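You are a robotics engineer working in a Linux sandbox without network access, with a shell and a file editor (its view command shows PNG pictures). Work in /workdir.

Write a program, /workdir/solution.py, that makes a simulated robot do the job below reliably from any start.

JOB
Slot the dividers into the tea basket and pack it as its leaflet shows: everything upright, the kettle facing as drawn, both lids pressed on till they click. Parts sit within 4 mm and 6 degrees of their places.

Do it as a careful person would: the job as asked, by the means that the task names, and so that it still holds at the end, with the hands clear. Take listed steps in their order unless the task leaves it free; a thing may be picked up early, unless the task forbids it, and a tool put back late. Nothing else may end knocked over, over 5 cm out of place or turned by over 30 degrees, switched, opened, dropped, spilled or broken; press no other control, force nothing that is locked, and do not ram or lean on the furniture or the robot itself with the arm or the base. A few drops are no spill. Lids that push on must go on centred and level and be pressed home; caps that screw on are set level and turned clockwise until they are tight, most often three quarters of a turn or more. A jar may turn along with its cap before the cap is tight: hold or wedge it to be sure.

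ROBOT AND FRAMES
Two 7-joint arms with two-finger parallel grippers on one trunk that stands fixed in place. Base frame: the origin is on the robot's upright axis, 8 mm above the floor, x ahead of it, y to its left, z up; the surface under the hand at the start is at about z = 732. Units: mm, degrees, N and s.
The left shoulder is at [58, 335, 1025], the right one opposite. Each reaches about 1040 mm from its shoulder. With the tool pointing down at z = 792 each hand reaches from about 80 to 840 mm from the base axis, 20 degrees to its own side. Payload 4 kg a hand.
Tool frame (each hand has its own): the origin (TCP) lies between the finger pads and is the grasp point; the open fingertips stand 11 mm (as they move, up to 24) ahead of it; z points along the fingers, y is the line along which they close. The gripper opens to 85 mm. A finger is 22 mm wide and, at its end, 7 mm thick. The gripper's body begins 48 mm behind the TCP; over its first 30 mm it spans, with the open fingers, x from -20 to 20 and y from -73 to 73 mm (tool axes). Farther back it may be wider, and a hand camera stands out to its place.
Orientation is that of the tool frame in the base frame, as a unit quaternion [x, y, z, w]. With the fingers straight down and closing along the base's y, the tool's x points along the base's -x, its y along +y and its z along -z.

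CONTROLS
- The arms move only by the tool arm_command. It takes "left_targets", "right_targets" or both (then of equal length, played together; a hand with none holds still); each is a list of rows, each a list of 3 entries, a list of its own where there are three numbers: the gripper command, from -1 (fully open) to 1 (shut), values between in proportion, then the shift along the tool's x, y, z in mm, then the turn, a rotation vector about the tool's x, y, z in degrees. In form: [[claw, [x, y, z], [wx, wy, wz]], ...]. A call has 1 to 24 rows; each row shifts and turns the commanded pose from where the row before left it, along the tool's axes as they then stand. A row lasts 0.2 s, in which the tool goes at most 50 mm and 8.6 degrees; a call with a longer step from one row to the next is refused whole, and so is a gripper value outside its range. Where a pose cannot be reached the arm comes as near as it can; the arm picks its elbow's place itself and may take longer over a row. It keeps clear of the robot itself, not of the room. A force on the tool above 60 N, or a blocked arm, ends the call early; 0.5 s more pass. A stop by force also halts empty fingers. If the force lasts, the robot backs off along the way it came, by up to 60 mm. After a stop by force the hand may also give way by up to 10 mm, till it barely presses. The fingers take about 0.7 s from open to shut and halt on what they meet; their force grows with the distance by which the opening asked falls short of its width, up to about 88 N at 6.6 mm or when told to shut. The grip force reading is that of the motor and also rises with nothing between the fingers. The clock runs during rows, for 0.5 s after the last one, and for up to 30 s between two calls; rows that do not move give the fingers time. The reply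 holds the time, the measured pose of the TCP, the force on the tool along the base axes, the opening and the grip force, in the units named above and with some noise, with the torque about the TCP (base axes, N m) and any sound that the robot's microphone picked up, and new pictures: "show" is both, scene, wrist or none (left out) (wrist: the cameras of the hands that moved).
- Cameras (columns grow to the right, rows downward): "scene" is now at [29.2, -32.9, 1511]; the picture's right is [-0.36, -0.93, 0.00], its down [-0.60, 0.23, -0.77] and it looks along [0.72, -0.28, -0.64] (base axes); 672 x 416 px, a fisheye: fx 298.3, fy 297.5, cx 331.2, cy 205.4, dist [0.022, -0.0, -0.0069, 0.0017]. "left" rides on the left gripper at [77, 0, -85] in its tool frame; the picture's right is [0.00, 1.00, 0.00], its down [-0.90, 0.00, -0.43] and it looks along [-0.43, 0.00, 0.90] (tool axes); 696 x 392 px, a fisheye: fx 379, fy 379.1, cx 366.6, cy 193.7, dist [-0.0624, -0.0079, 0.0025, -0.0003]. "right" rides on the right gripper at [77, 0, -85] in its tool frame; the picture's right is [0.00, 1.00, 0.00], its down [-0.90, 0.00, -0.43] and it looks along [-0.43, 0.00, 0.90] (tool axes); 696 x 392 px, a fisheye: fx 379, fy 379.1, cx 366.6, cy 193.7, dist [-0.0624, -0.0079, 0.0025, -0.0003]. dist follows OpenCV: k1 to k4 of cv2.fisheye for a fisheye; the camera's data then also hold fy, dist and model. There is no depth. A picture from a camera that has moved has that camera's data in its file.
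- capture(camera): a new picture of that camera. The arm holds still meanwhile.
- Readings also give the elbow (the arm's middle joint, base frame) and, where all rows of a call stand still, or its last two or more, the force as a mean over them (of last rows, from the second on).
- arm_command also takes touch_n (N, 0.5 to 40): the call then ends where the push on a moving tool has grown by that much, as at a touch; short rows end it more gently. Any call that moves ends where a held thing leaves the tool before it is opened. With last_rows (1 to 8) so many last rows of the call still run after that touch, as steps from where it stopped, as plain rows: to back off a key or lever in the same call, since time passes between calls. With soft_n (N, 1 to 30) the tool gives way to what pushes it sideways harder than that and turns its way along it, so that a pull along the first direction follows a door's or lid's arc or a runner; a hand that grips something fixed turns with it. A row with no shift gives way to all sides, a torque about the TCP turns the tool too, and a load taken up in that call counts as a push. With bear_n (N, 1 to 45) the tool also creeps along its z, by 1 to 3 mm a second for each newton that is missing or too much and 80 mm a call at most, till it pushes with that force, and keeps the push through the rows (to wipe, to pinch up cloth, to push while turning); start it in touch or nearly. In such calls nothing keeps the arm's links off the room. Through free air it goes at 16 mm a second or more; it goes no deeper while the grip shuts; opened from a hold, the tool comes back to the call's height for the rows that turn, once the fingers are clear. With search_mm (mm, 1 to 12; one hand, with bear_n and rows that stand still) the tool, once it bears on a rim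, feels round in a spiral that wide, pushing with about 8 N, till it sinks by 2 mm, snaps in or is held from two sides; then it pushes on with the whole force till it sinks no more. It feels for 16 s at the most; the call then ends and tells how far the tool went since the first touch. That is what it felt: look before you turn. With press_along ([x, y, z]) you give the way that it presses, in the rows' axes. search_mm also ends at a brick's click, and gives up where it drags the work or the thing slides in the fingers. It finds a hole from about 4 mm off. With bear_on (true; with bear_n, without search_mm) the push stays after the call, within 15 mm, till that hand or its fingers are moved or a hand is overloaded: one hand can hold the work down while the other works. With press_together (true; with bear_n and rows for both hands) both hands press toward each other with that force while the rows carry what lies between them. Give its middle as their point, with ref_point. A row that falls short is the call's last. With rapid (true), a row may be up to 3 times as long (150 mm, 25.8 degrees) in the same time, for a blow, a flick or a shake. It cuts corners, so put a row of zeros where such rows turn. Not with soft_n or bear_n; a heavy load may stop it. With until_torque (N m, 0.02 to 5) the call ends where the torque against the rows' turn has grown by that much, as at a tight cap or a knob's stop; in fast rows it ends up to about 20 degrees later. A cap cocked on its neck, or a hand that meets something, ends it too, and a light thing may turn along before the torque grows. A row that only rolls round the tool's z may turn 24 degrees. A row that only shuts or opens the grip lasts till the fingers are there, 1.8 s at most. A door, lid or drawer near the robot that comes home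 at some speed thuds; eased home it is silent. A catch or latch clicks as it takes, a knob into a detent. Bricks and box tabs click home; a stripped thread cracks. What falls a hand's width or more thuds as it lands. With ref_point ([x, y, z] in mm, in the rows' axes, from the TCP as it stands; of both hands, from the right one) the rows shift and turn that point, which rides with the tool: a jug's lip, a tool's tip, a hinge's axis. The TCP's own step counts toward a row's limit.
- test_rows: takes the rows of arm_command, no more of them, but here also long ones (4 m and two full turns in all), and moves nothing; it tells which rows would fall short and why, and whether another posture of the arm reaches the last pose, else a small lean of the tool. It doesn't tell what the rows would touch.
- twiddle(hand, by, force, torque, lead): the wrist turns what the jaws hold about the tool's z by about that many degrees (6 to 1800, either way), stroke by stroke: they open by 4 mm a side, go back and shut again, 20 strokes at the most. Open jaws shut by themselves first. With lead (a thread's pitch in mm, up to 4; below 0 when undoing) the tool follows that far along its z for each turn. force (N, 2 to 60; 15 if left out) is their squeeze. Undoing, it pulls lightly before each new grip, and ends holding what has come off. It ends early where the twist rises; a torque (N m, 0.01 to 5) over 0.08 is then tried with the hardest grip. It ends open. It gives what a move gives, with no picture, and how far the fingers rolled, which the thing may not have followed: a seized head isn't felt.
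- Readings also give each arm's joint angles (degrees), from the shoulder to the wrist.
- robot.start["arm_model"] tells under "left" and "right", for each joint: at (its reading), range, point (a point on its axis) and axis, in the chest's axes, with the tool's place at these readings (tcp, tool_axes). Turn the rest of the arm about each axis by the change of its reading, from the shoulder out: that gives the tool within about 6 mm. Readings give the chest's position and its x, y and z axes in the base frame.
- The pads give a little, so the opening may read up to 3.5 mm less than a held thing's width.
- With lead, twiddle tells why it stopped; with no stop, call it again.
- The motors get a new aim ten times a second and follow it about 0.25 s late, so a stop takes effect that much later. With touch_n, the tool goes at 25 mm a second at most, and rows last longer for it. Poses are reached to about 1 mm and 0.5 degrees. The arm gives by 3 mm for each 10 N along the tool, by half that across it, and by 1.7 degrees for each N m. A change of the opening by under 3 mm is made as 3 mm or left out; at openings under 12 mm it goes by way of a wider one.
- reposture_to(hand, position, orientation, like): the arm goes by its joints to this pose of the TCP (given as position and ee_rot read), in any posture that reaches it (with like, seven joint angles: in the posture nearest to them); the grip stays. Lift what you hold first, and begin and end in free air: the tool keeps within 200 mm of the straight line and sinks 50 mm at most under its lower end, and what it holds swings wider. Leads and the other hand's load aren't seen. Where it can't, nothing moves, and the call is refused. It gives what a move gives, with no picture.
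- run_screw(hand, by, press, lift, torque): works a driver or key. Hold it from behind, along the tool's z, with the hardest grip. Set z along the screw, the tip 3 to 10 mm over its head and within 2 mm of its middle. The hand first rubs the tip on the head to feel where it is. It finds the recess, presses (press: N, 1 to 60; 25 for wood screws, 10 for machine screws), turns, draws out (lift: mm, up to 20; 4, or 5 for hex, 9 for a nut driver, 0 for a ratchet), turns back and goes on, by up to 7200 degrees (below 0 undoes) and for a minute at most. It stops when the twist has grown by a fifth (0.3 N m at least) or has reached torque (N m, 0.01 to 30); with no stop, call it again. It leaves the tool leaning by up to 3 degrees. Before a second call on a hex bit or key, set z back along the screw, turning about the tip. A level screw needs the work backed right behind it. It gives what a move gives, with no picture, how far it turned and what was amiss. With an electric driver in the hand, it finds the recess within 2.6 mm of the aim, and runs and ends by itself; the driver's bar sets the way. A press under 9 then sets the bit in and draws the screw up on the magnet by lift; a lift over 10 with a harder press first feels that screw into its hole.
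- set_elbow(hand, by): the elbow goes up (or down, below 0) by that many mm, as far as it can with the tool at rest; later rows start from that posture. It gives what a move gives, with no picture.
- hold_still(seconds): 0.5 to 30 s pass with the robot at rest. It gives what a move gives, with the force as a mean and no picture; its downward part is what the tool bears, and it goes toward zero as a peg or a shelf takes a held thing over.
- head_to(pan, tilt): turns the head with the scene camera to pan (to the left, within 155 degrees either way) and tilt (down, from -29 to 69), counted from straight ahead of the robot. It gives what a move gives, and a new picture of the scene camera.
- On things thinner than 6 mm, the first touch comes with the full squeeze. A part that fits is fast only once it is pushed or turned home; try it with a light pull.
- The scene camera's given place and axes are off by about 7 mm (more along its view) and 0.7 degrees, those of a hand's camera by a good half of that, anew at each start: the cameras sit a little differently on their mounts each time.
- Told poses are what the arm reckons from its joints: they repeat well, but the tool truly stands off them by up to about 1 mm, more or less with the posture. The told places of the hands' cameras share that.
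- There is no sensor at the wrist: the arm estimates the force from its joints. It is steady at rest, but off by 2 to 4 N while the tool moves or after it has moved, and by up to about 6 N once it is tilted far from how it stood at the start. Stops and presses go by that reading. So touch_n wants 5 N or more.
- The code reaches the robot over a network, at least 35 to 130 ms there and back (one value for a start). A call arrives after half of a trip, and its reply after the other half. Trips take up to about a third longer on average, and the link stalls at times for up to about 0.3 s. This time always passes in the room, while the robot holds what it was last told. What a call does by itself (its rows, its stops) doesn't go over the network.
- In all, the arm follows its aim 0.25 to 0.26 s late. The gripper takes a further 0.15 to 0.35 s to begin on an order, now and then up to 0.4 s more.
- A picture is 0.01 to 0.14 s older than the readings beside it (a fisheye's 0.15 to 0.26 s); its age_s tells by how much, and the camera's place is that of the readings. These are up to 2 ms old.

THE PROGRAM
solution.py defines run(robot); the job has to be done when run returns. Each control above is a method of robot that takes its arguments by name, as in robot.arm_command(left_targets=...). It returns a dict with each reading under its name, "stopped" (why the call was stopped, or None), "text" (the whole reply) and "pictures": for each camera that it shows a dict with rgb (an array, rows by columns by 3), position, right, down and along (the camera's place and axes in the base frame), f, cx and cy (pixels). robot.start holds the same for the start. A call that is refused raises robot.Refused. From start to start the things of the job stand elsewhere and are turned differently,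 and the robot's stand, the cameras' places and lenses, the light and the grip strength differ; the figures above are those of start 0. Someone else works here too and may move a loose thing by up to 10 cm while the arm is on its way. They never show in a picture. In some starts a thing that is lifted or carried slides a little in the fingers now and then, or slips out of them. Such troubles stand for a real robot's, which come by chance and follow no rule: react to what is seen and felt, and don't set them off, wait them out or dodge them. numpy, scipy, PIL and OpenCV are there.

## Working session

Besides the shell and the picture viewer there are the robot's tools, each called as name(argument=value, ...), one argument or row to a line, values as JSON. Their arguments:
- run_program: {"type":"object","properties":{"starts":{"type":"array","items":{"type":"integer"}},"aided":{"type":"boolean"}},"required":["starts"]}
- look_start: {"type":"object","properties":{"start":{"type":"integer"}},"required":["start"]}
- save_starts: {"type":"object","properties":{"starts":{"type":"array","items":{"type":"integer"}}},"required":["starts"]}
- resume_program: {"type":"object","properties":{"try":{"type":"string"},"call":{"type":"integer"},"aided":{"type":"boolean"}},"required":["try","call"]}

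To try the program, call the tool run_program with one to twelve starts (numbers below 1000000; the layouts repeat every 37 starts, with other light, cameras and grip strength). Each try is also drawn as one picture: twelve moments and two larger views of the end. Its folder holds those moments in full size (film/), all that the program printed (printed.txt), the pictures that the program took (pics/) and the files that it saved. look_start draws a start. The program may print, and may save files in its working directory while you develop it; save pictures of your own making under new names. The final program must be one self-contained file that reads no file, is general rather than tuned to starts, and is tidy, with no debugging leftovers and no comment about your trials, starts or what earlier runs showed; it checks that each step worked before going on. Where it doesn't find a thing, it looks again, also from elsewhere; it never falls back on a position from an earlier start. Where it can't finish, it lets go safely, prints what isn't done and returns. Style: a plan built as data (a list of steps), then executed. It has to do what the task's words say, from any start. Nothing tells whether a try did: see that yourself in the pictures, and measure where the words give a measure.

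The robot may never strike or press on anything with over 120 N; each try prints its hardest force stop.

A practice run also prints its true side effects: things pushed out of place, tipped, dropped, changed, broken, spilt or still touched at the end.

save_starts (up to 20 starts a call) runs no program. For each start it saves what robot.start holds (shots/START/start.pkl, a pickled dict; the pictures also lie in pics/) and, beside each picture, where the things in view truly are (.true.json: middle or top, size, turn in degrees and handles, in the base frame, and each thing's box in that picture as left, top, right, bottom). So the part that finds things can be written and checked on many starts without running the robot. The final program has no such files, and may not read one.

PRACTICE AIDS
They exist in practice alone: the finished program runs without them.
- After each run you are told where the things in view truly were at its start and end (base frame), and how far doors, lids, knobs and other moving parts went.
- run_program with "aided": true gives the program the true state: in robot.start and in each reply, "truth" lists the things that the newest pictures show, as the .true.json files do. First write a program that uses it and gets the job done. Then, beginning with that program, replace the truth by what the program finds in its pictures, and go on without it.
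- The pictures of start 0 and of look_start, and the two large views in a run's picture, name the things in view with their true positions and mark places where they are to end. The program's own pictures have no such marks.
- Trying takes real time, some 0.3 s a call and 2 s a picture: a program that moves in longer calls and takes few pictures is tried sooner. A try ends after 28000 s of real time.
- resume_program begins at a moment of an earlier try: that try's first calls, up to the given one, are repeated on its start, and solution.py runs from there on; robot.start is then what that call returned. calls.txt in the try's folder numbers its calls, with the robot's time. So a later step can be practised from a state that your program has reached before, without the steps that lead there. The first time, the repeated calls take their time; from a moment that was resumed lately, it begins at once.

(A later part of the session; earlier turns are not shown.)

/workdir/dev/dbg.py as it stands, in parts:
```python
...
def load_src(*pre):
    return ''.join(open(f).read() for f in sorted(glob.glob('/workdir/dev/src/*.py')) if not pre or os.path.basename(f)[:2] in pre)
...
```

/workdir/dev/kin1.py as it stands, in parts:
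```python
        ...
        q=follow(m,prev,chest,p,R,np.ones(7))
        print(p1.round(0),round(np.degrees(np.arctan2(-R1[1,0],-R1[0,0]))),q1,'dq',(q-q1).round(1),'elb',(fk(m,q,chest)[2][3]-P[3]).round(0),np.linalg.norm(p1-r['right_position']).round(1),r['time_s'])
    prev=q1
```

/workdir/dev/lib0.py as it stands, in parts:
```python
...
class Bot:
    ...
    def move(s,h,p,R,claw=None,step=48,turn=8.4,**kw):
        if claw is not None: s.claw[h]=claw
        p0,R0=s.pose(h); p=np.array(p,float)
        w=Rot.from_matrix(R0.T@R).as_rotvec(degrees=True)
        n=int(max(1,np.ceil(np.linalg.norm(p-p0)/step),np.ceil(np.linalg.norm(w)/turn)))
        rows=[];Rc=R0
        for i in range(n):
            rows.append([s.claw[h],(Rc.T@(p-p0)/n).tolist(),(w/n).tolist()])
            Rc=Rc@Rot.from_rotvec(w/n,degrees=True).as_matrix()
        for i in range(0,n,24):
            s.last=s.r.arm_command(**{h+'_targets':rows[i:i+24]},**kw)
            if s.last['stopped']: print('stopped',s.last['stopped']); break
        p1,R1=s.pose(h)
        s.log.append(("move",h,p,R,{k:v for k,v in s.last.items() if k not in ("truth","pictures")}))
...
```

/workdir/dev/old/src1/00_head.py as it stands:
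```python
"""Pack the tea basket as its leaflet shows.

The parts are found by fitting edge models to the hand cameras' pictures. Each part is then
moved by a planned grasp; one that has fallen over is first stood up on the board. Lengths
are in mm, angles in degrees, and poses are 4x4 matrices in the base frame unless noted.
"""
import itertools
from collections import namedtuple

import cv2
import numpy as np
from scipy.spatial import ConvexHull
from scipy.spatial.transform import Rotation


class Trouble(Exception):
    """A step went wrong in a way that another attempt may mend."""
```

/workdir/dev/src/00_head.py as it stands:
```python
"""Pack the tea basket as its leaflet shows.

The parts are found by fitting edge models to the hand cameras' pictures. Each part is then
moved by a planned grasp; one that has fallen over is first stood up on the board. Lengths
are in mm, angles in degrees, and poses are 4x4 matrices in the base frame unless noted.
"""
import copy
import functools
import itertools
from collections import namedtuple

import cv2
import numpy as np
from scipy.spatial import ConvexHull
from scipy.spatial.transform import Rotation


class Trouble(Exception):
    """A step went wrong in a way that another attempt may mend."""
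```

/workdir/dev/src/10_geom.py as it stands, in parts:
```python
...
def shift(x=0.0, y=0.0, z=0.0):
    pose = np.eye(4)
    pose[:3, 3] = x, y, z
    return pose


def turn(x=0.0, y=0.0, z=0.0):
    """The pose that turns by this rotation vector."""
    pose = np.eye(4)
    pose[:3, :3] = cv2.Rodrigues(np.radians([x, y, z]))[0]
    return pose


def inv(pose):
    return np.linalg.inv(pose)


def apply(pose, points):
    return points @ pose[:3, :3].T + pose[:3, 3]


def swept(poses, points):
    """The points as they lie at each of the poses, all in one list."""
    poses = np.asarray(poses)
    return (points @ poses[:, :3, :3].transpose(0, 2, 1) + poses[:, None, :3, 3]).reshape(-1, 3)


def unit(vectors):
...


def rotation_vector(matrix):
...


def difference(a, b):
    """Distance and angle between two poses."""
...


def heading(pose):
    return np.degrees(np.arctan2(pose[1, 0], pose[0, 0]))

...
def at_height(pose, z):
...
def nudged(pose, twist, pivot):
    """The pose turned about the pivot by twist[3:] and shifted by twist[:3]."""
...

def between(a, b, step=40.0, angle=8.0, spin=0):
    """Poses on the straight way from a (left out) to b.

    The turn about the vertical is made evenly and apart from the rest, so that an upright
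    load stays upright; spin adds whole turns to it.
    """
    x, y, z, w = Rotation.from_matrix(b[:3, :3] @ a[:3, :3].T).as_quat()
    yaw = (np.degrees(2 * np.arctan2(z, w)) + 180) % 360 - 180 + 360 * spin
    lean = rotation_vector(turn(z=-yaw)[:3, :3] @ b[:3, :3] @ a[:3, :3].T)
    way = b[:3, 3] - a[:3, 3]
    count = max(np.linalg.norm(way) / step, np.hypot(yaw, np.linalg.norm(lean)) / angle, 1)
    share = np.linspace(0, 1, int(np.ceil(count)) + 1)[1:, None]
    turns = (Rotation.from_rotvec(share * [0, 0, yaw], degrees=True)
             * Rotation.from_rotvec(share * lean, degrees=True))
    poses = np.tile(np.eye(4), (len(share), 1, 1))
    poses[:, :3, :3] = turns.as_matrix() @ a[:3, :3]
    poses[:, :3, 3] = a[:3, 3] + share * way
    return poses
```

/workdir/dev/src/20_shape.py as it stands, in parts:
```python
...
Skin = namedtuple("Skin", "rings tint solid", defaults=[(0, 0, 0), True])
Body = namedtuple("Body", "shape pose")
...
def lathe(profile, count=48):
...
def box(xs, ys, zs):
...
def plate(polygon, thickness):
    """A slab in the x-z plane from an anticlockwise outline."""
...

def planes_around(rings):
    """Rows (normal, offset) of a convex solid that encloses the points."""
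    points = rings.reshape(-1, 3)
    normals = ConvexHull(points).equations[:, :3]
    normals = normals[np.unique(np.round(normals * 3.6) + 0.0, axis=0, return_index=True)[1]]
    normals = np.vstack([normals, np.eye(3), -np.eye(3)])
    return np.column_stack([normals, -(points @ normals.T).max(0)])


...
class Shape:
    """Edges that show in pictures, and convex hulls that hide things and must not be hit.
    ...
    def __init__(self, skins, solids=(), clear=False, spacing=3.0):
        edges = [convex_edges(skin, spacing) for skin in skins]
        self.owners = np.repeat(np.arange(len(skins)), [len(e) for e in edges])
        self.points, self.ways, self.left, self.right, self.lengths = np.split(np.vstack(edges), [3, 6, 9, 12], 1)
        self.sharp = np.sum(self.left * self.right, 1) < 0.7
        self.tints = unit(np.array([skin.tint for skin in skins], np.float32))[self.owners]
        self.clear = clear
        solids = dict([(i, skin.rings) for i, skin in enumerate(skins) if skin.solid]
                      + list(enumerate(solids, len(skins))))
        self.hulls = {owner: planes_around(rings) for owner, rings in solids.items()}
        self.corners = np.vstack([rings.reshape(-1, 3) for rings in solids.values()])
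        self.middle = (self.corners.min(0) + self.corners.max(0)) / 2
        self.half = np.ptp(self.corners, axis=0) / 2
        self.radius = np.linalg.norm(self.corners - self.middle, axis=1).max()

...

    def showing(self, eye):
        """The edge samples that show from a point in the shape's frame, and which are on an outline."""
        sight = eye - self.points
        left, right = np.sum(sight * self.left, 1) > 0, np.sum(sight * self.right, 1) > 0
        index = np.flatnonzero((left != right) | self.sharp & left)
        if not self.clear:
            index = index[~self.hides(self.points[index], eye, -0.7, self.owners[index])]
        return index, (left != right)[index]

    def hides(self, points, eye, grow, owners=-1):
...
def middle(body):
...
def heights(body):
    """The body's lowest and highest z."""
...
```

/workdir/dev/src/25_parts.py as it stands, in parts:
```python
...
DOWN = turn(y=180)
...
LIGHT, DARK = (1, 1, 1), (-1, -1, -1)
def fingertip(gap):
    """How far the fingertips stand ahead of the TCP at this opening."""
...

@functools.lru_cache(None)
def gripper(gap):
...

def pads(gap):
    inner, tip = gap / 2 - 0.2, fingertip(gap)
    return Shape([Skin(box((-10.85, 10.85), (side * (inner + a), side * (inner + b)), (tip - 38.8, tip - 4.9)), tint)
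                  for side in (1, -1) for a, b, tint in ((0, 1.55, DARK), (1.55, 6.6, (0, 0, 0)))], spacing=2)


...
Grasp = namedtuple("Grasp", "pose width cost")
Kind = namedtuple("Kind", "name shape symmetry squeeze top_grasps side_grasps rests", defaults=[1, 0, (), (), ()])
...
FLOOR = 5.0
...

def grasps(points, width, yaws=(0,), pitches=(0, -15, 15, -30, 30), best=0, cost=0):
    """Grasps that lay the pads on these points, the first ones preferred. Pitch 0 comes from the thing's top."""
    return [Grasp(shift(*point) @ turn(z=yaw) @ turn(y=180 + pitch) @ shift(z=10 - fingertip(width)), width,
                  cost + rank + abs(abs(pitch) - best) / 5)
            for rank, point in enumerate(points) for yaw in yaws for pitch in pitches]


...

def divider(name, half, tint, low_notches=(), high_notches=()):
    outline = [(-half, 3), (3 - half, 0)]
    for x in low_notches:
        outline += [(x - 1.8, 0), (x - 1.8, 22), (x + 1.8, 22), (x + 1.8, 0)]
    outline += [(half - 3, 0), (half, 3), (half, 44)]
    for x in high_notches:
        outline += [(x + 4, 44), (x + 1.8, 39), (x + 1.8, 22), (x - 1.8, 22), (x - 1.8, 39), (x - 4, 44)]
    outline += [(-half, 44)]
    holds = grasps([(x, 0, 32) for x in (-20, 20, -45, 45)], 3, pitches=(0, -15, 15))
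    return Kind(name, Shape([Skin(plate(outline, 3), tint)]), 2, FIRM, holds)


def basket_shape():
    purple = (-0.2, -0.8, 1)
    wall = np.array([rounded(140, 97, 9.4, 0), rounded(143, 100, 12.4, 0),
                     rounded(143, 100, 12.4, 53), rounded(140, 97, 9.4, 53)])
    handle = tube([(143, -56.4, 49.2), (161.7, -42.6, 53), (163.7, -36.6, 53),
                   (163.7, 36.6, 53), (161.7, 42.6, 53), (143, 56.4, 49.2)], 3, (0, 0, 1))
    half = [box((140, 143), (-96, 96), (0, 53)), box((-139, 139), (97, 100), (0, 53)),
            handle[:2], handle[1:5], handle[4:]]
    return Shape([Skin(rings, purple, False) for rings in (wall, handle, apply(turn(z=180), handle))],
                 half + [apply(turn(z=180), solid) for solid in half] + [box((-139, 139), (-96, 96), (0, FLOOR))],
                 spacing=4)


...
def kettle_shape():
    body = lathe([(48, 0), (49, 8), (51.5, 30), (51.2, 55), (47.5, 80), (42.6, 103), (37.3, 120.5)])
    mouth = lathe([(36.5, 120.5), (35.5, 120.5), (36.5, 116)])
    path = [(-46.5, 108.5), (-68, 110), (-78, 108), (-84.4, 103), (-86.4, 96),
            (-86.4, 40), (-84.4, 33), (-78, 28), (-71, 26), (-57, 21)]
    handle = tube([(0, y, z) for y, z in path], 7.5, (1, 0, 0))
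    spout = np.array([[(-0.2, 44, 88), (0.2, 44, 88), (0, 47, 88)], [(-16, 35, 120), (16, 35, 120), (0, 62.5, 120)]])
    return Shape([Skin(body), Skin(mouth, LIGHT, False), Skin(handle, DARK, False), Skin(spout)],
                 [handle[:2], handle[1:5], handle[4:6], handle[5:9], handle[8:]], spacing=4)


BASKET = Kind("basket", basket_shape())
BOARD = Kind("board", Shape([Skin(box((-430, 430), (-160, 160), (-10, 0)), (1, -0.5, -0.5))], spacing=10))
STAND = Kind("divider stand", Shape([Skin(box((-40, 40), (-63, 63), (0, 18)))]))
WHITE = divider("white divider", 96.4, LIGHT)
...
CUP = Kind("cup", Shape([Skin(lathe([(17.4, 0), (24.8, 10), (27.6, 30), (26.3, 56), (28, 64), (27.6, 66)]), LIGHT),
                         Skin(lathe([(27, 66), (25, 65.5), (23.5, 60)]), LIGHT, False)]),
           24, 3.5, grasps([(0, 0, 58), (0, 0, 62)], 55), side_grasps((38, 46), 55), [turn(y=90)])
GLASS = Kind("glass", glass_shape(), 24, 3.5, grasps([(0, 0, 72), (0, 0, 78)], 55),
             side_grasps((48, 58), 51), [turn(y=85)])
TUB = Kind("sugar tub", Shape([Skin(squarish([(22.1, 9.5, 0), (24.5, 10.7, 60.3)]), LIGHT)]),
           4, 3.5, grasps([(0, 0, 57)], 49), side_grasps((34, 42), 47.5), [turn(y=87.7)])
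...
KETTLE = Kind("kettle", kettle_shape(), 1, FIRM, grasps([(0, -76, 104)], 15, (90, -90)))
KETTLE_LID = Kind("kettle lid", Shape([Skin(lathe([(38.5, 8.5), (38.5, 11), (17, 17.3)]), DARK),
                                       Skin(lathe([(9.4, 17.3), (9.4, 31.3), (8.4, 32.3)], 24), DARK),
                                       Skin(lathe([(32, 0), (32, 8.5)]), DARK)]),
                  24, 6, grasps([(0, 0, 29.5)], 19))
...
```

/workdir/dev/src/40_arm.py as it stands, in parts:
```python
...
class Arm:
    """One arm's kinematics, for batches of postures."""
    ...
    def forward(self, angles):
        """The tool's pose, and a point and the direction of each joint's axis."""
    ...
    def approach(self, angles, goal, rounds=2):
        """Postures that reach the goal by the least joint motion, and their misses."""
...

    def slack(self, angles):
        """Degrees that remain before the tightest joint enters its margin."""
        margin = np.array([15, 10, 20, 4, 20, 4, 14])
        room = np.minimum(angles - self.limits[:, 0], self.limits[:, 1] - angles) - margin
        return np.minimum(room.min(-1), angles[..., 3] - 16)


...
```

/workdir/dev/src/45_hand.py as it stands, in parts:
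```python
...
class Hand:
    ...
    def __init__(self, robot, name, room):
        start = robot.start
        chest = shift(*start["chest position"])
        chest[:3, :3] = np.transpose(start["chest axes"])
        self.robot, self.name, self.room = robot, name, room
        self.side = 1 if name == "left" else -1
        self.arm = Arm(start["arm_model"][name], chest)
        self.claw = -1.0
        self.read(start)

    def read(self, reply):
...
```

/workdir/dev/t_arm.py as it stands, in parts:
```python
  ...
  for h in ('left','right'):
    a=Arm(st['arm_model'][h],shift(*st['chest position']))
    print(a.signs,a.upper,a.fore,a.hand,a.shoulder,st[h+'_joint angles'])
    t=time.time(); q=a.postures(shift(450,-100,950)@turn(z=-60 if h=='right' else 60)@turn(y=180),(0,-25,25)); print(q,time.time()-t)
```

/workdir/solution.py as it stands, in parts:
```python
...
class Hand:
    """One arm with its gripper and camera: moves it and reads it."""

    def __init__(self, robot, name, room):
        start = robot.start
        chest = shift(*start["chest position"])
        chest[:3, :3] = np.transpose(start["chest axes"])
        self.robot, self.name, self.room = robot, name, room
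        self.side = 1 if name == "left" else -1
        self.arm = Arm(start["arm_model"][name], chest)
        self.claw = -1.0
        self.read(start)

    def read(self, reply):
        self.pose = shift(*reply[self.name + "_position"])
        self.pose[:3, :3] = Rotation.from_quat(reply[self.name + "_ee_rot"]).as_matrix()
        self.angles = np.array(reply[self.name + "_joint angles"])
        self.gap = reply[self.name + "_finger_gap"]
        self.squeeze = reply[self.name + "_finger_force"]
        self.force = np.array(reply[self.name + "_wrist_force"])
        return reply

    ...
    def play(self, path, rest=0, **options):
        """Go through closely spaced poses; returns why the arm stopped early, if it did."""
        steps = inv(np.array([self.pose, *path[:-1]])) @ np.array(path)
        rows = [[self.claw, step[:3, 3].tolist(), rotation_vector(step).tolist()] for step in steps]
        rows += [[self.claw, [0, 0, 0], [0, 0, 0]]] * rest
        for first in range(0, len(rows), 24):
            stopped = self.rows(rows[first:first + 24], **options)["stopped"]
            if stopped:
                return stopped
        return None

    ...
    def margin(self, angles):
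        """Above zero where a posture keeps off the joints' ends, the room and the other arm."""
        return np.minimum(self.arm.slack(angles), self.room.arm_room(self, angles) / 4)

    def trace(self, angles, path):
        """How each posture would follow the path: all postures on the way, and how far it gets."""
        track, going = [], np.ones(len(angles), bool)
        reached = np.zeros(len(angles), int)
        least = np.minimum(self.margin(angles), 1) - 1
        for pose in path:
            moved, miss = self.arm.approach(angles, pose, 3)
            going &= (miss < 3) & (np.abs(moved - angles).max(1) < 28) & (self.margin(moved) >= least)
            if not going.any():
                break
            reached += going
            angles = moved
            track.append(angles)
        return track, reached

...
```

```bash
cd /workdir/dev; cat > src/30_vision.py <<'E'
# ---------------------------------------------------------------- pictures

Edges = namedtuple("Edges", "points pixels slopes normals gains weights tints")


class View:
    """A fisheye picture with its camera.

    mount is that camera's error, as far as it is known; screens are bodies that stood before it.
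    """

    def __init__(self, picture, mount, screens=()):
        self.told = shift(*picture["position"])
        axes = np.column_stack([picture["right"], picture["down"], picture["along"]])
        self.told[:3, :3] = Rotation.from_matrix(axes).as_matrix()
        self.mount, self.screens = mount, list(screens)
        self.focal = np.array([picture["f"], picture["fy"]])
        self.centre = np.array([picture["cx"], picture["cy"]])
        self.lens = np.r_[picture["dist"][::-1], 1]
        self.rgb = cv2.GaussianBlur(picture["rgb"].astype(np.float32), (0, 0), 0.8)
        self.slopes = [cv2.Scharr(self.rgb, cv2.CV_32F, dx, 1 - dx) / 32 for dx in (1, 0)]
        self.grain = max(np.median(np.linalg.norm(self.slopes[0], axis=2)), 0.5)
        self.responses, self.known = {}, None

    @property
    def pose(self):
        return self.told @ self.mount

    def project(self, points):
        pose = self.pose
        local = (points - pose[:3, 3]) @ pose[:3, :3]
        radius = np.hypot(local[..., 0], local[..., 1]) + 1e-9
        angle = np.minimum(np.arctan2(radius, local[..., 2]), 1.5)
        scale = angle * np.polyval(self.lens, angle ** 2) / radius
        return self.centre + self.focal * local[..., :2] * scale[..., None]

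    def covers(self, pixels, border=3):
        size = np.array(self.rgb.shape[1::-1])
        inside = ((pixels > border) & (pixels < size - 1 - border)).all(-1)
        return inside & (np.linalg.norm((pixels - self.centre) / self.focal, axis=-1) < 0.93)

    def sees(self, points, others):
        """Which points lie in the picture with none of the others in front of them."""
        seen = self.covers(self.project(points))
        eye = self.pose[:3, 3]
        sights = unit(points - eye)
        for other in others:
            to_middle = middle(other) - eye
            off_line = to_middle @ to_middle - (sights @ to_middle) ** 2
            near = np.flatnonzero(seen & (off_line < (other.shape.radius + 3) ** 2))
            if len(near):
                back = inv(other.pose)
                seen[near] = ~other.shape.hides(apply(back, points[near]), apply(back, eye), 1.5)
        return seen

    def edges_of(self, body, others=(), most=1000):
        """The body's visible edge samples, with normals that point out of it."""
        shape, pose = body.shape, body.pose
        index, outline = shape.showing(apply(inv(pose), self.pose[:3, 3]))
        stride = len(index) // most + 1
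        index, outline = index[::stride], outline[::stride]
        points = apply(pose, shape.points[index])
        seen = self.sees(points, others)
        index, outline, points = index[seen], outline[seen], points[seen]
        pixels, *moved = self.project(points + 0.1 * np.eye(4, 3, -1)[:, None])
        slopes = (np.stack(moved, 2) - pixels[..., None]) / 0.1
        way = (slopes @ (shape.ways[index] @ pose[:3, :3].T)[..., None])[..., 0]
        normals = unit(way[:, ::-1] * [1, -1])
        gains = (normals[:, None] @ slopes)[:, 0]
        outward = np.sign(np.sum(gains * ((shape.left[index] + shape.right[index]) @ pose[:3, :3].T), 1))[:, None]
        weights = stride * shape.lengths[index, 0] * np.linalg.norm(way, axis=1) / np.where(outline, 6, 12)
        return Edges(points, pixels, slopes, normals * outward, gains * outward, weights,
                     shape.tints[index] * outline[:, None])

    def contrast(self, dx, dy, nx, ny, tints):
        """The colour's slope along a normal, and how much that looks like the edge of a thing with this tint."""
        change = nx * dx + ny * dy
        across = np.sqrt(dot(change, change)) + 1e-6
        aligned = (across ** 2 / (dot(dx, dx) + dot(dy, dy) + 1e-6)) ** 4
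        tinted = np.clip(1 - 5 * dot(change, tints) / across, 0.3, 1)
        return across, np.clip((across - 1.5 * self.grain) / (across + 2.5 * self.grain), 0, 1) * aligned * tinted

    def peaks(self, edges, reach, count=5):
        """Offsets and strengths of the picture's edges across each sample."""
        steps = np.arange(-np.ceil(reach) - 1, np.ceil(reach) + 1.1, 0.75)
        line = edges.pixels[:, None] + steps[:, None] * edges.normals[:, None]
        across, strength = self.contrast(*(sample(slope, line) for slope in self.slopes),
                                         *edges.normals.T.astype(np.float32)[..., None, None], edges.tints[:, None])
        before, here, after = across[:, :-2], across[:, 1:-1], across[:, 2:]
        strength = strength[:, 1:-1] * ((here > before) & (here >= after) & self.covers(line[:, 1:-1], 2))
        offset = steps[1:-1] + 0.375 * np.clip((after - before) / (2 * here - before - after + 1e-6), -1, 1)
        best = np.argsort(-strength + 1e-3 * np.abs(offset), 1)[:, :count]
        return np.take_along_axis(offset, best, 1), np.take_along_axis(strength, best, 1)

    def response(self, tint):
        """For 16 normals, half-size maps of clean edges nearby that suit the tint."""
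        if tint not in self.responses:
            dx, dy = (slope[::2, ::2].copy() for slope in self.slopes)
            maps = [self.contrast(dx, dy, float(np.cos(a)), float(np.sin(a)), np.float32(tint))[1]
                    for a in np.arange(16) * np.pi / 8]
            maps = np.array([cv2.GaussianBlur(cv2.dilate(m, None), (0, 0), 0.7) for m in maps])
            crossing = np.maximum(np.roll(maps, 4, 0), np.roll(maps, -4, 0))
            self.responses[tint] = (100 * (maps - 0.4 * crossing)).astype(np.int8)
        return self.responses[tint]

    def blot_out(self, bodies):
        """Mark the half-size pixels that these bodies and the screens account for."""
        grid = 2 * np.indices(self.rgb[::2, ::2, 0].shape)[::-1].transpose(1, 2, 0)
        known = np.uint8(~self.covers(grid))
        for body in [*self.screens, *bodies]:
            for cloud in body.shape.clouds.values():
                outline = cv2.convexHull(np.int32(self.project(apply(body.pose, cloud)) / 2 + 0.5))
                cv2.fillConvexPoly(known, outline, 1)
        self.known = cv2.dilate(known, None, iterations=2) > 0


def dot(a, b):
    return np.einsum("...i,...i", a, b)


def sample(image, pixels):
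    return cv2.remap(image, pixels.astype(np.float32), None, cv2.INTER_LINEAR)


# ---------------------------------------------------------------- fitting

Clues = namedtuple("Clues", "jacobian offsets strengths weights scales")


def scan(body, views, reach):
    """Shift a body level by up to reach to where edges not yet accounted for match it best: score and pose."""
    steps = np.arange(-reach, reach + 1, 4, dtype=np.float32)
    shifts = np.stack(np.meshgrid(steps, steps)).reshape(2, -1)
    total, weight = np.zeros(shifts.shape[1]), 20
    for view in views:
        if not view.covers(view.project(middle(body)), -30):
            continue
        edges = view.edges_of(body, most=70)
        pixels = edges.pixels[..., None].astype(np.float32) + edges.slopes[..., :2].astype(np.float32) @ shifts
        rows, columns = view.known.shape
        x, y = (np.clip((pixels[:, i] / 2 + 0.5).astype(np.int32), 0, n - 1) for i, n in enumerate((columns, rows)))
        at = y * columns + x
        way = np.int32(np.round(np.arctan2(*edges.normals.T[::-1]) * 8 / np.pi)) % 16
        found = np.empty(at.shape, np.int8)
        for tint in set(map(tuple, edges.tints)):
            these = (edges.tints == tint).all(1)
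            found[these] = view.response(tint).take(at[these] + way[these, None] * rows * columns)
        total += edges.weights @ np.where(view.known.take(at), 0.15, found / 100)
        weight += edges.weights.sum()
    return total.max() / weight, shift(*shifts[:, total.argmax()]) @ body.pose


def gather(body, view, reach, others):
    """Edges near a body's outline, and how the outline moves with the body and with the camera."""
    edges = view.edges_of(body, others)
    points, gains = edges.points, edges.gains
    if len(points) < 3:
        return None
    scales = np.linalg.norm(gains, axis=1)
    offsets, strengths = view.peaks(edges, max(reach * np.median(scales), 3))
    axes, eye = view.pose[:3, :3], view.pose[:3, 3]
    jacobian = np.hstack([gains, np.radians(np.cross(points - middle(body), gains)),
                          -gains @ axes, -np.radians(np.cross(points - eye, gains)) @ axes])
    return Clues(jacobian, offsets, strengths, edges.weights, scales)


def joined(clues):
    clues = [c for c in clues if c is not None]
    return Clues(*(np.concatenate(column) for column in zip(*clues))) if clues else None


def agreement(clues, changes, blur):
    """For each change of the unknowns: how well each sample meets an edge, and how far off that is."""
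    width = np.hypot(blur * clues.scales, 0.8).astype(np.float32)
    misses = clues.offsets.astype(np.float32) - (changes @ clues.jacobian.T).astype(np.float32)[..., None]
    merits = clues.strengths.astype(np.float32) * np.exp(-0.5 * (misses / width[:, None]) ** 2)
    best = merits.argmax(2)[..., None]
    return np.take_along_axis(merits, best, 2)[..., 0], np.take_along_axis(misses, best, 2)[..., 0], width


def solve(clues, spread, reach, tries, known):
    """The change of the unknowns that lays the outlines on edges.

    spread is each unknown's likely size, and known the change that it has had already.
    """
    changes = np.random.default_rng(0).normal(size=(tries, len(spread))) * spread * 0.7
    changes[0] = 0
    for blur in np.geomspace(reach / 3, min(reach / 3, 0.15), 5):
        for _ in range(2):
            merits, misses, width = agreement(clues, changes, blur)
            pull = (merits * clues.weights / width ** 2)[:, None] * clues.jacobian.T
            gram = pull @ clues.jacobian + np.diag(spread ** -2.0)
            push = pull @ misses[..., None] - ((changes + known) / spread ** 2)[..., None]
            changes = changes + np.linalg.solve(gram, push)[..., 0]
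        merit = agreement(clues, changes, blur)[0] @ clues.weights - 0.5 * np.sum(((changes + known) / spread) ** 2, 1)
        changes = changes[np.argsort(-merit)[:max(len(changes) // 2, 1)]]
    return changes[0]


def match(body, views, others=()):
    """The share of the body's visible outline that lies on edges."""
    clues = joined(gather(body, view, 1.5, [*view.screens, *others]) for view in views)
    if clues is None:
        return 0.0
    return agreement(clues, np.zeros((1, 12)), 0.3)[0][0] @ clues.weights / (clues.weights.sum() + 3)


def fit(body, views, spread, others=(), axes=np.eye(4), reaches=(8, 3, 1.5)):
    """Fit a body to pictures; returns its match and pose.

    spread holds the likely shifts and turns along and about the axes.
    """
    free = np.flatnonzero(spread)
    basis = np.kron(np.eye(2), axes[:3, :3])[:, free]
    spread, known, tries = np.array(spread, float)[free], np.zeros(len(free)), 24
    for reach in reaches:
        clues = joined(gather(body, view, reach, [*view.screens, *others]) for view in views)
        if clues is None:
            break
        clues = clues._replace(jacobian=clues.jacobian[:, :6] @ basis)
        change = solve(clues, spread, reach, tries if reach > 2 else 1, known)
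        known, tries = known + change, max(tries // 4, 1)
        body = Body(body.shape, nudged(body.pose, basis @ change, middle(body)))
    return match(body, views, others), body.pose


def calibrate(mount, body, views, others):
    """Correct a hand camera's mount, which the views share, by a body that they show and by the pads.

    Returns the body's pose.
    """
    spread, known = np.array([12, 12, 8, 1e-3, 1e-3, 2, 4, 4, 4, 0.5, 0.5, 0.5]), np.zeros(12)
    only_camera = np.repeat([0, 1], 6)
    for reach, tries, shown in ((12, 48, ()), (4, 6, ()), (14, 32, views), (6, 8, views), (3, 1, views), (1.5, 1, views)):
        own = joined(gather(Body(pads(view.gap), view.screens[0].pose), view, reach, ()) for view in views)
        clues = joined([own._replace(jacobian=own.jacobian * only_camera),
                        *(gather(body, view, reach, [*view.screens, *others]) for view in shown)])
        change = solve(clues, spread, reach, tries, known)
        known += change
        body = Body(body.shape, nudged(body.pose, change[:6], middle(body)))
        mount[:] = mount @ shift(*change[6:9]) @ turn(*change[9:])
    return body.pose


E
python - <<'E'
s=open('src/20_shape.py').read()
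old=s[s.index("        solids = dict([(i"):s.index("    def showing")]
new='''        self.solids = dict([(i, skin.rings.reshape(-1, 3)) for i, skin in enumerate(skins) if skin.solid]
                           + [(i, rings.reshape(-1, 3)) for i, rings in enumerate(solids, len(skins))])
        self.hulls = {owner: planes_around(points) for owner, points in self.solids.items()}
        self.corners = np.vstack(list(self.solids.values()))
        self.middle = (self.corners.min(0) + self.corners.max(0)) / 2
        self.radius = np.linalg.norm(self.corners - self.middle, axis=1).max()

    @functools.cached_property
    def clouds(self):
        return {owner: surface(points) for owner, points in self.solids.items()}

    @functools.cached_property
    def cloud(self):
        return np.vstack(list(self.clouds.values()))

'''
s=s.replace(old,new)
s=s.replace('''def planes_around(rings):
    """Rows (normal, offset) of a convex solid that encloses the points."""
    points = rings.reshape(-1, 3)
''','''def surface(points):
    """Points spread over the convex hull of these."""
    spread = []
    for corners in points[ConvexHull(points).simplices]:
        count = int(np.linalg.norm(corners - np.roll(corners, 1, 0), axis=1).max() / 7) + 1
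        a, b = np.triu_indices(count + 1)
        spread.append(np.column_stack([a, b - a, count - b]) @ corners / count)
    points = np.vstack([points, *spread])
    return points[np.unique(np.floor(points / 7), axis=0, return_index=True)[1]]


def planes_around(points):
    """Rows (normal, offset) of a convex solid that encloses the points."""
''')
open('src/20_shape.py','w').write(s)
s=open('src/25_parts.py').read()
old=s[s.index("@functools.lru_cache(None)"):s.index("def pads(gap)")]
new='''def finger_solids(gap):
    inner, tip = gap / 2, fingertip(gap)
    links = [(6, -80), (60 + gap / 7, -92), (60 + gap / 7, -66), (inner + 30, tip - 42),
             (inner + 12, tip - 37), (inner + 2, tip - 37)]
    finger = [box((-11, 11), (inner, inner + 7), (tip - 38, tip)),
              box((-7, 7), (inner + 7, inner + 12), (tip - 38, tip - 5)), apply(turn(z=90), plate(links, 36))]
    return [*finger, *(apply(turn(z=180), solid) for solid in finger), box((-24, 24), (-42, 42), (-105, -48))]


@functools.lru_cache(None)
def fingers(gap):
    """What of the gripper hides things from its own camera."""
    return Shape([Skin(solid) for solid in finger_solids(gap)], spacing=50)


@functools.lru_cache(None)
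def gripper(gap):
    body = [lathe([(40, -150), (40, -100)], 12), lathe([(48, -230), (48, -145)], 12),
            box((30, 78), (-48, 48), (-168, -138)), box((62, 98), (-22, 22), (-120, -81))]
    return Shape([Skin(solid) for solid in finger_solids(gap) + body], spacing=50)


'''
s=s.replace(old,new)
s=s.replace(''' + [box((-139, 139), (-96, 96), (0, FLOOR))],
                 spacing=4)''',''', spacing=4)''')
old=s[s.index("def grasps("):s.index("def divider(")]
new='''def grasps(points, width, yaws=(0,), pitches=(0, -15, 15, -30, 30), cost=0, pitch_cost=0.2):
    """Grasps that lay the pads on these points, the first ones preferred. Pitch 0 comes from the thing's top."""
    return [Grasp(shift(*point) @ turn(z=yaw) @ turn(y=180 + pitch) @ shift(z=10 - fingertip(width)), width,
                  cost + rank + abs(pitch) * pitch_cost)
            for rank, point in enumerate(points) for yaw in yaws for pitch in pitches]


def side_grasps(levels, width, yaws=(0,)):
    pitches = [sign * pitch for pitch in (45, 55, 35, 65, 90, 78, 102) for sign in (1, -1)]
    return grasps([(0, 0, z) for z in levels], width, yaws, pitches, pitch_cost=0)


'''
s=s.replace(old,new)
s=s.replace('''STAND = Kind''','''TABLE = Kind("table", Shape([Skin(box((-2000, 2000), (-2000, 2000), (-100, -10)))], spacing=4000))
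BASKET_FLOOR = Kind("basket floor", Shape([Skin(box((-140, 140), (-97, 97), (0, FLOOR)))], spacing=300))
SUPPORTS = (TABLE, BOARD, BASKET_FLOOR)
WALL = Kind("wall", Shape([Skin(plate([(0, 0), (0, -50), (1, -50), (1, 0)], 500), DARK)],
                          [box((0, 300), (-1500, 1500), (-100, 1500))], clear=True, spacing=10))
TRUNK = Kind("robot's trunk", Shape([Skin(box((-200, 120), (-270, 270), (0, 1090)))], spacing=2000))
STAND = Kind''')
open('src/25_parts.py','w').write(s)
s=open('src/00_head.py').read().replace("import copy\n","")
open('src/00_head.py','w').write(s)
E
cat > t.py <<'E'
from dbg import *
t=time.time(); exec(load_src('00','10','20','25','30')); print(time.time()-t)
for k in (BASKET,WHITE,CUP,GLASS,TUB,KETTLE,KETTLE_LID): print(k.name,len(k.shape.points),len(k.shape.cloud),end='; ')
t=time.time();print(len(gripper(60).cloud),time.time()-t)
ims=[]
for s in (0,3,5,8):
    T,log=pickle.load(open(f'/workdir/runs/005_start{s}/log.pkl','rb'))
    v=View(log[0][2]['pictures']['scene'],np.eye(4)); v.raw=log[0][2]['pictures']['scene']['rgb']
    t=time.time(); v.blot_out([])
    c=sorted((scan(Body(BASKET.shape,shift(x,y,748)@turn(z=a)),[v],48) for x in range(400,801,100) for y in range(-250,251,100) for a in range(0,180,6)),key=lambda c:-c[0])
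    print(time.time()-t,[(round(a,2),p[:2,3].round(),round(heading(p))) for a,p in c[:4]])
    r=[fit(Body(BASKET.shape,p),[v],[5,5,8,0,0,3],reaches=(12,6,3)) for a,p in c[:3]]
    print([(round(a,2),p[:3,3].round(),round(heading(p),1)) for a,p in r],[(t['centre'],t['yaw']) for t in T if t['name']=='purple tea basket'])
E
python t.py
```

```text
0.2562737464904785
basket 2020 2088; white divider 326 392; cup 1728 327; glass 2400 414; sugar tub 640 316; kettle 3157 1439; kettle lid 1224 392; 3222 0.018427610397338867
2.026048183441162 [(np.float64(0.55), array([616., -34.]), 102), (np.float64(0.55), array([616., -34.]), 96), (np.float64(0.42), array([612., -38.]), 90), (np.float64(0.41), array([620., -26.]), 108)]
[(np.float64(0.61), array([623., -33., 740.]), np.float64(99.7)), (np.float64(0.61), array([623., -33., 740.]), np.float64(99.6)), (np.float64(0.6), array([622., -33., 741.]), np.float64(99.4))] [([635.0, -23.0, 770.0], -80.0)]
2.0572710037231445 [(np.float64(0.48), array([624., -14.]), 78), (np.float64(0.46), array([624., -14.]), 84), (np.float64(0.41), array([624.,   2.]), 84), (np.float64(0.4), array([624.,   2.]), 78)]
[(np.float64(0.48), array([619., -12., 756.]), np.float64(80.7)), (np.float64(0.48), array([619., -12., 756.]), np.float64(81.0)), (np.float64(0.48), array([619., -12., 756.]), np.float64(81.1))] [([597.0, -20.0, 781.0], -99.0)]
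1.9655072689056396 [(np.float64(0.49), array([628.,  22.]), 102), (np.float64(0.43), array([628.,  26.]), 108), (np.float64(0.41), array([636.,  22.]), 96), (np.float64(0.35), array([640.,  26.]), 114)]
[(np.float64(0.51), array([631.,  21., 746.]), np.float64(103.5)), (np.float64(0.51), array([631.,  22., 746.]), np.float64(103.7)), (np.float64(0.51), array([632.,  21., 745.]), np.float64(103.3))] [([632.0, 17.0, 769.0], -76.0)]
1.9582130908966064 [(np.float64(0.56), array([548.,  58.]), 96), (np.float64(0.56), array([552.,  58.]), 96), (np.float64(0.5), array([548.,  58.]), 90), (np.float64(0.49), array([552.,  58.]), 90)]
[(np.float64(0.61), array([542.,  56., 763.]), np.float64(95.6)), (np.float64(0.61), array([542.,  56., 763.]), np.float64(95.6)), (np.float64(0.61), array([542.,  56., 763.]), np.float64(95.5))] [([542.0, 48.0, 779.0], -85.0)]
```

```bash
cd /workdir/dev; python - <<'E'
s=open('src/25_parts.py').read()
old=s[s.index('WALL = Kind'):s.index('TRUNK = Kind')]
new='''WALL = Kind("wall", Shape([Skin(plate([(0, -11), (1, -11), (1, -10), (0, -10)], 460), solid=False)],
                          [box((0, 300), (-1500, 1500), (-100, 1500))], clear=True, spacing=10))
LEAFLET = Kind("leaflet", Shape([Skin(apply(turn(x=-27), box((-210, 210), (0, 3), (1, 297))), LIGHT)], spacing=10))
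'''
s=s.replace(old,new)
open('src/25_parts.py','w').write(s)
s=open('src/40_arm.py').read()
s=s.replace('''    def slack(self, angles):''','''    def skeleton(self, angles):
        """Points along the arm from the elbow to the gripper."""
        tool, points, _ = self.forward(angles)
        elbow, wrist, tip = points[:, 3], points[:, 5], tool[:, :3, 3]
        return np.stack([elbow, (elbow + wrist) / 2, wrist, (2 * wrist + tip) / 3, (wrist + 2 * tip) / 3], 1)

    def slack(self, angles):''')
open('src/40_arm.py','w').write(s)
E
cat > src/42_room.py <<'E'
# ---------------------------------------------------------------- the room

FAR = 25.0


class Part:
    """A thing in the room. It rides with its carrier, if it has one."""

    def __init__(self, kind, pose, carrier=None):
        self.kind, self.shape = kind, kind.shape
        self.set(pose, carrier)

    def set(self, pose, carrier=None):
        self.carrier = carrier
        self.local = pose if carrier is None else inv(carrier.pose) @ pose

    @property
    def pose(self):
        return self.local if self.carrier is None else self.carrier.pose @ self.local


class Room:
    """What is known to be where."""

    def __init__(self):
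        self.parts, self.hands = [Part(TRUNK, np.eye(4))], []

    def add(self, kind, pose, carrier=None):
        self.parts.append(Part(kind, pose, carrier))
        return self.parts[-1]

    def of(self, *kinds):
        return [part for part in self.parts if any(part.kind is kind for kind in kinds)]

    def screening(self, *left_out):
        """The things that may hide others."""
        left_out = [*left_out, *self.of(*SUPPORTS, WALL, TRUNK)]
        return [part for part in self.parts if part not in left_out]

    def ground(self, point):
        """The height of the surface under a point."""
        below = [part for part in self.of(*SUPPORTS)
                 if (np.abs(apply(inv(part.pose), point)[:2]) < part.shape.corners.max(0)[:2]).all()]
        return max(heights(part)[1] for part in below)

    def gaps(self, points, left_out=()):
        """The distance of a set of points from each thing, up to FAR."""
        gaps, low, high = np.full(len(self.parts), FAR), points.min(0), points.max(0)
        for i, part in enumerate(self.parts):
            corners = apply(part.pose, part.shape.corners)
            start, end = corners.min(0) - FAR, corners.max(0) + FAR
            if part not in left_out and (start < high).all() and (end > low).all():
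                near = points[points[:, 2] < end[2]]
                near = near[((near > start) & (near < end)).all(1)]
                gaps[i] = part.shape.distance(apply(inv(part.pose), near)).min(initial=FAR)
        return gaps

    def arm_room(self, hand, angles):
        """How far each posture keeps the arm off the wall, the leaflet, the trunk and the other arm."""
        points = hand.arm.skeleton(angles)
        other = next(other for other in self.hands if other is not hand)
        room = np.linalg.norm(points[:, :, None] - other.skeleton, axis=3).min((1, 2)) - 170
        for part in self.of(WALL, LEAFLET, TRUNK):
            distances = part.shape.distance(apply(inv(part.pose), points[:, :4]))
            room = np.minimum(room, (distances - [90, 60, 68, 50]).min(1))
        return room


E
cat > src/45_hand.py <<'E'
# ---------------------------------------------------------------- motion

class Hand:
    """One arm with its gripper and camera: moves it and reads it."""

    def __init__(self, robot, name, room):
        start = robot.start
        chest = shift(*start["chest position"])
        chest[:3, :3] = np.transpose(start["chest axes"])
        self.robot, self.name, self.room = robot, name, room
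        self.side = 1 if name == "left" else -1
        self.arm = Arm(start["arm_model"][name], chest)
        self.home = shift(350, 335 * self.side, 1080) @ DOWN
        self.mount, self.claw, self.heard = np.eye(4), -1.0, ""
        self.read(start)
        room.hands.append(self)

    def read(self, reply):
        self.pose = shift(*reply[self.name + "_position"])
        self.pose[:3, :3] = Rotation.from_quat(reply[self.name + "_ee_rot"]).as_matrix()
        self.angles = np.array(reply[self.name + "_joint angles"])
        self.skeleton = self.arm.skeleton(self.angles[None])[0]
        self.gap = float(np.clip(reply[self.name + "_finger_gap"], 0, 85.4))
        self.force = np.array(reply[self.name + "_wrist_force"])
        self.heard += reply["text"]
        return reply

    @property
    def load(self):
        return next((part for part in self.room.parts if part.carrier is self), None)

    def rows(self, rows, **options):
        return self.read(self.robot.arm_command(**{self.name + "_targets": rows}, **options))["stopped"]

    def rest(self, count=1, **options):
        return self.rows([[self.claw, [0, 0, 0], [0, 0, 0]]] * count, **options)

    def set_gap(self, gap):
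        self.claw = float(np.clip(1 - gap / 42.5, -1, 1))
        self.rest()

    def look(self):
        self.rest()
        view = View(self.robot.capture(camera=self.name)["pictures"][self.name], self.mount,
                    [Body(fingers(round(self.gap)), self.pose)])
        view.gap = self.gap
        return view

    def play(self, path, **options):
        """Go through closely spaced poses; returns why the arm stopped early, if it did."""
        for first in range(0, len(path), 24):
            poses = np.array([self.pose, *path[first:first + 24]])
            steps = inv(poses[:-1]) @ poses[1:]
            stopped = self.rows([[self.claw, step[:3, 3].tolist(), rotation_vector(step).tolist()] for step in steps],
                                **options)
            if stopped:
                return stopped
        return None

    def margin(self, angles):
        """Above zero where a posture keeps off the joints' ends, the room and the other arm."""
        return np.minimum(self.arm.slack(angles), self.room.arm_room(self, angles) / 3)

    def best_posture(self, pose):
        """The roomiest posture for a pose with its margin, which is below zero if none will do."""
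        postures = self.arm.postures(pose)
        if not len(postures):
            return self.angles, -1.0
        margins = self.margin(postures)
        return postures[margins.argmax()], margins.max()

    def trace(self, angles, path):
        """How each posture would follow the path: all postures on the way, and how far it gets."""
        track, going = [], np.ones(len(angles), bool)
        reached = np.zeros(len(angles), int)
        least = np.minimum(self.margin(angles), 1) - 1
        for pose in path:
            moved, miss = self.arm.approach(angles, pose, 3)
            going &= (miss < 3) & (np.abs(moved - angles).max(1) < 28) & (self.margin(moved) >= least)
            if not going.any():
                break
            reached += going
            angles = moved
            track.append(angles)
        return track, reached

    def legs(self, path):
        """Split a path into legs, each begun in a posture that can follow it; None if that can't be done."""
        angles, pose, legs = self.angles, self.pose, []
        while len(path):
            others = self.arm.postures(pose)
            others = others[(np.abs(others - angles).max(1) < 100) & (self.margin(others) > 0)]
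            starts = np.vstack([angles, others])
            track, reached = self.trace(starts, path)
            best = int(np.argmax(reached))
            count = reached[best]
            if count == 0 or len(legs) > 3:
                return None
            legs.append((starts[best] if best else None, path[:count]))
            angles, pose, path = track[count - 1][best], path[count - 1], path[count:]
        return legs

    def swing_elbow(self, angles):
        quaternion = Rotation.from_matrix(self.pose[:3, :3]).as_quat()
        try:
            self.read(self.robot.reposture_to(hand=self.name, position=self.pose[:3, 3].tolist(),
                                              orientation=quaternion.tolist(), like=angles.tolist()))
        except self.robot.Refused as refusal:
            raise Trouble(f"the {self.name} elbow can't be swung clear") from refusal

    def way_to(self, goal):
        """Legs of the lowest clear way to a pose, or None."""
        cloud, load = gripper(round(self.gap)).cloud, self.load
        if load:
            cloud = np.vstack([cloud, apply(load.local, load.shape.cloud)])

        def gaps(poses):
            return self.room.gaps(swept(poses, cloud), [load])

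        def path(stops, step, angle, spin):
            ends = zip(stops, stops[1:], (0, spin, 0) if len(stops) > 2 else (spin,))
            return np.vstack([between(a, b, step, angle, s) for a, b, s in ends])

        wanted = np.minimum(np.minimum(gaps([self.pose]), gaps([goal])), 20) - 2
        posture, _ = self.best_posture(goal)
        spins = sorted((0, 1, -1), key=lambda spin: abs(self.roll_to(goal, spin) - posture[6]))[:2]
        level = max(self.pose[2, 3], goal[2, 3])
        routes = [[self.pose, goal]] + [[self.pose, at_height(self.pose, z), at_height(goal, z), goal]
                                        for z in level + np.array([0, 30, 60, 100, 150, 220])]
        for spin, stops in itertools.product(spins, routes):
            if (gaps(path(stops, 20, 8, spin)) >= wanted).all():
                legs = self.legs(path(stops, 42, 7.5, spin))
                if legs:
                    return legs
        return None

    def roll_to(self, goal, spin):
        """Roughly the last joint's angle after turning to a pose with this many added turns."""
        return self.angles[6] - self.arm.signs[6] * (yaw_between(self.pose, goal) + 360 * spin)

    def go(self, goal):
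        """Travel to a pose, with the other arm out of the way."""
        for other in self.room.hands:
            if other is not self and not other.parked:
                other.park()
        self.parked = False
        self.travel(goal)

    def travel(self, goal):
        legs = self.way_to(goal)
        if not legs and difference(self.pose, self.home)[0] > 20 and difference(goal, self.home)[0] > 20:
            self.travel(self.home)
            legs = self.way_to(goal)
        if not legs:
            raise Trouble(f"the {self.name} hand finds no clear way")
        for posture, path in legs:
            if posture is not None:
                self.swing_elbow(posture)
            stopped = self.play(path)
            if stopped:
                raise Trouble(f"the {self.name} hand was stopped: {stopped}")
        self.settle(goal)

    def park(self):
        self.travel(self.home)
        self.parked = True

    def settle(self, goal):
        """Make up for what a move has left."""
        for _ in range(2):
            distance, angle = difference(self.pose, goal)
            if distance > 0.6 or angle > 0.3:
                self.play(between(self.pose, goal))

    def slide(self, goal, touch=None):
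        """Move straight to a pose nearby; returns why the hand stopped short, if it did."""
        step = max(difference(self.pose, goal)[0] / 23, 4 if touch else 20)
        return self.play(between(self.pose, goal, step, 4), **({"touch_n": touch} if touch else {}))


E
python - <<'E'
s=open('src/10_geom.py').read()
old=s[s.index("    x, y, z, w = Rotation"):s.index("    lean = rotation_vector")]
s=s.replace(old,"    yaw = yaw_between(a, b) + 360 * spin\n")
s=s.replace('''def between(a''','''def yaw_between(a, b):
    """The part of the turn from a to b that is about the vertical."""
    _, _, z, w = Rotation.from_matrix(b[:3, :3] @ a[:3, :3].T).as_quat()
    return (np.degrees(2 * np.arctan2(z, w)) + 180) % 360 - 180


def between(a''')
open('src/10_geom.py','w').write(s)
s=open('src/45_hand.py').read()
s=s.replace('''self.mount, self.claw, self.heard = np.eye(4), -1.0, ""''','''self.mount, self.claw, self.parked, self.heard = np.eye(4), -1.0, False, ""''')
open('src/45_hand.py','w').write(s)
E
cat > t.py <<'E'
from dbg import *
exec(load_src('00','10','20','25','30','40','42','45'))
class R: start=pickle.load(open('/workdir/shots/7/start.pkl','rb'))
room=Room(); H=[Hand(R,n,room) for n in ('left','right')]
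for h in H:
    print(h.arm.signs)
    for a in (0,-40,40): print(a,h.best_posture(shift(500,200*h.side,900)@turn(z=a)@DOWN), h.roll_to(shift(500,200*h.side,900)@turn(z=a)@DOWN,0))
print(R.start.keys()); print(R.start['text'][:600])
E
python t.py
```

```text
[-1.  1.  1.  1.  1.  1.  1.]
0 (array([-19.34,  43.92, -61.07,  95.36,  41.51,  66.34, 127.29]), np.float64(33.70670194001161)) 148.4
-40 (array([  54.54,   40.77,   62.96,   98.27,  -39.45,   66.25, -120.17]), np.float64(40.82899413350218)) 188.4
40 (array([-19.35,  43.92, -61.07,  95.36,  41.51,  66.34,  87.3 ]), np.float64(45.644651197819144)) 108.4
[ 1.  1. -1.  1. -1.  1. -1.]
0 (array([-19.34,  43.91, -61.08,  95.35,  41.51,  66.35, 127.29]), np.float64(33.70706743567898)) 137.4
-40 (array([-19.34,  43.91, -61.08,  95.35,  41.51,  66.35,  87.29]), np.float64(45.653710674173695)) 97.4
40 (array([  54.53,   40.77,   62.98,   98.26,  -39.44,   66.27, -120.16]), np.float64(40.8382146707044)) 177.4
dict_keys(['stopped', 'text', 'time_s', 'left_position', 'left_ee_rot', 'left_wrist_force', 'left_torque', 'left_finger_gap', 'left_finger_force', 'left_joint angles', 'left_elbow', 'right_position', 'right_ee_rot', 'right_wrist_force', 'right_torque', 'right_finger_gap', 'right_finger_force', 'right_joint angles', 'right_elbow', 'chest position', 'chest axes', 'head pan, tilt', 'pictures', 'arm_model'])
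time_s: 0.0
left_position: [515.5, 172.5, 1032.3]
left_ee_rot: [0.0, 1.0, 0.0, 0.0]
left_wrist_force: [0.0, 0.0, 0.0]
left_torque: [0.0, 0.0, 0.0]
left_finger_gap: 85.2
left_finger_force: 0.0
left_joint angles: [-1.1, 28.1, -33.1, 76.8, 15.2, 79.5, 148.4]
left_elbow: [255.1, 340.0, 1398.1]
right_position: [503.3, -206.3, 1010.8]
right_ee_rot: [0.0, 1.0, 0.0, 0.0]
right_wrist_force: [0.0, 0.0, 0.0]
right_torque: [0.0, 0.0, 0.0]
right_finger_gap: 85.2
right_finger_force: 0.2
right_joint angles: [-20.3, 35.0, -61.8, 83.6, 30.9, 79.8, 137.4]
right_elbow: [278.9, -419.9, 1373.0]
chest position: [-0
```

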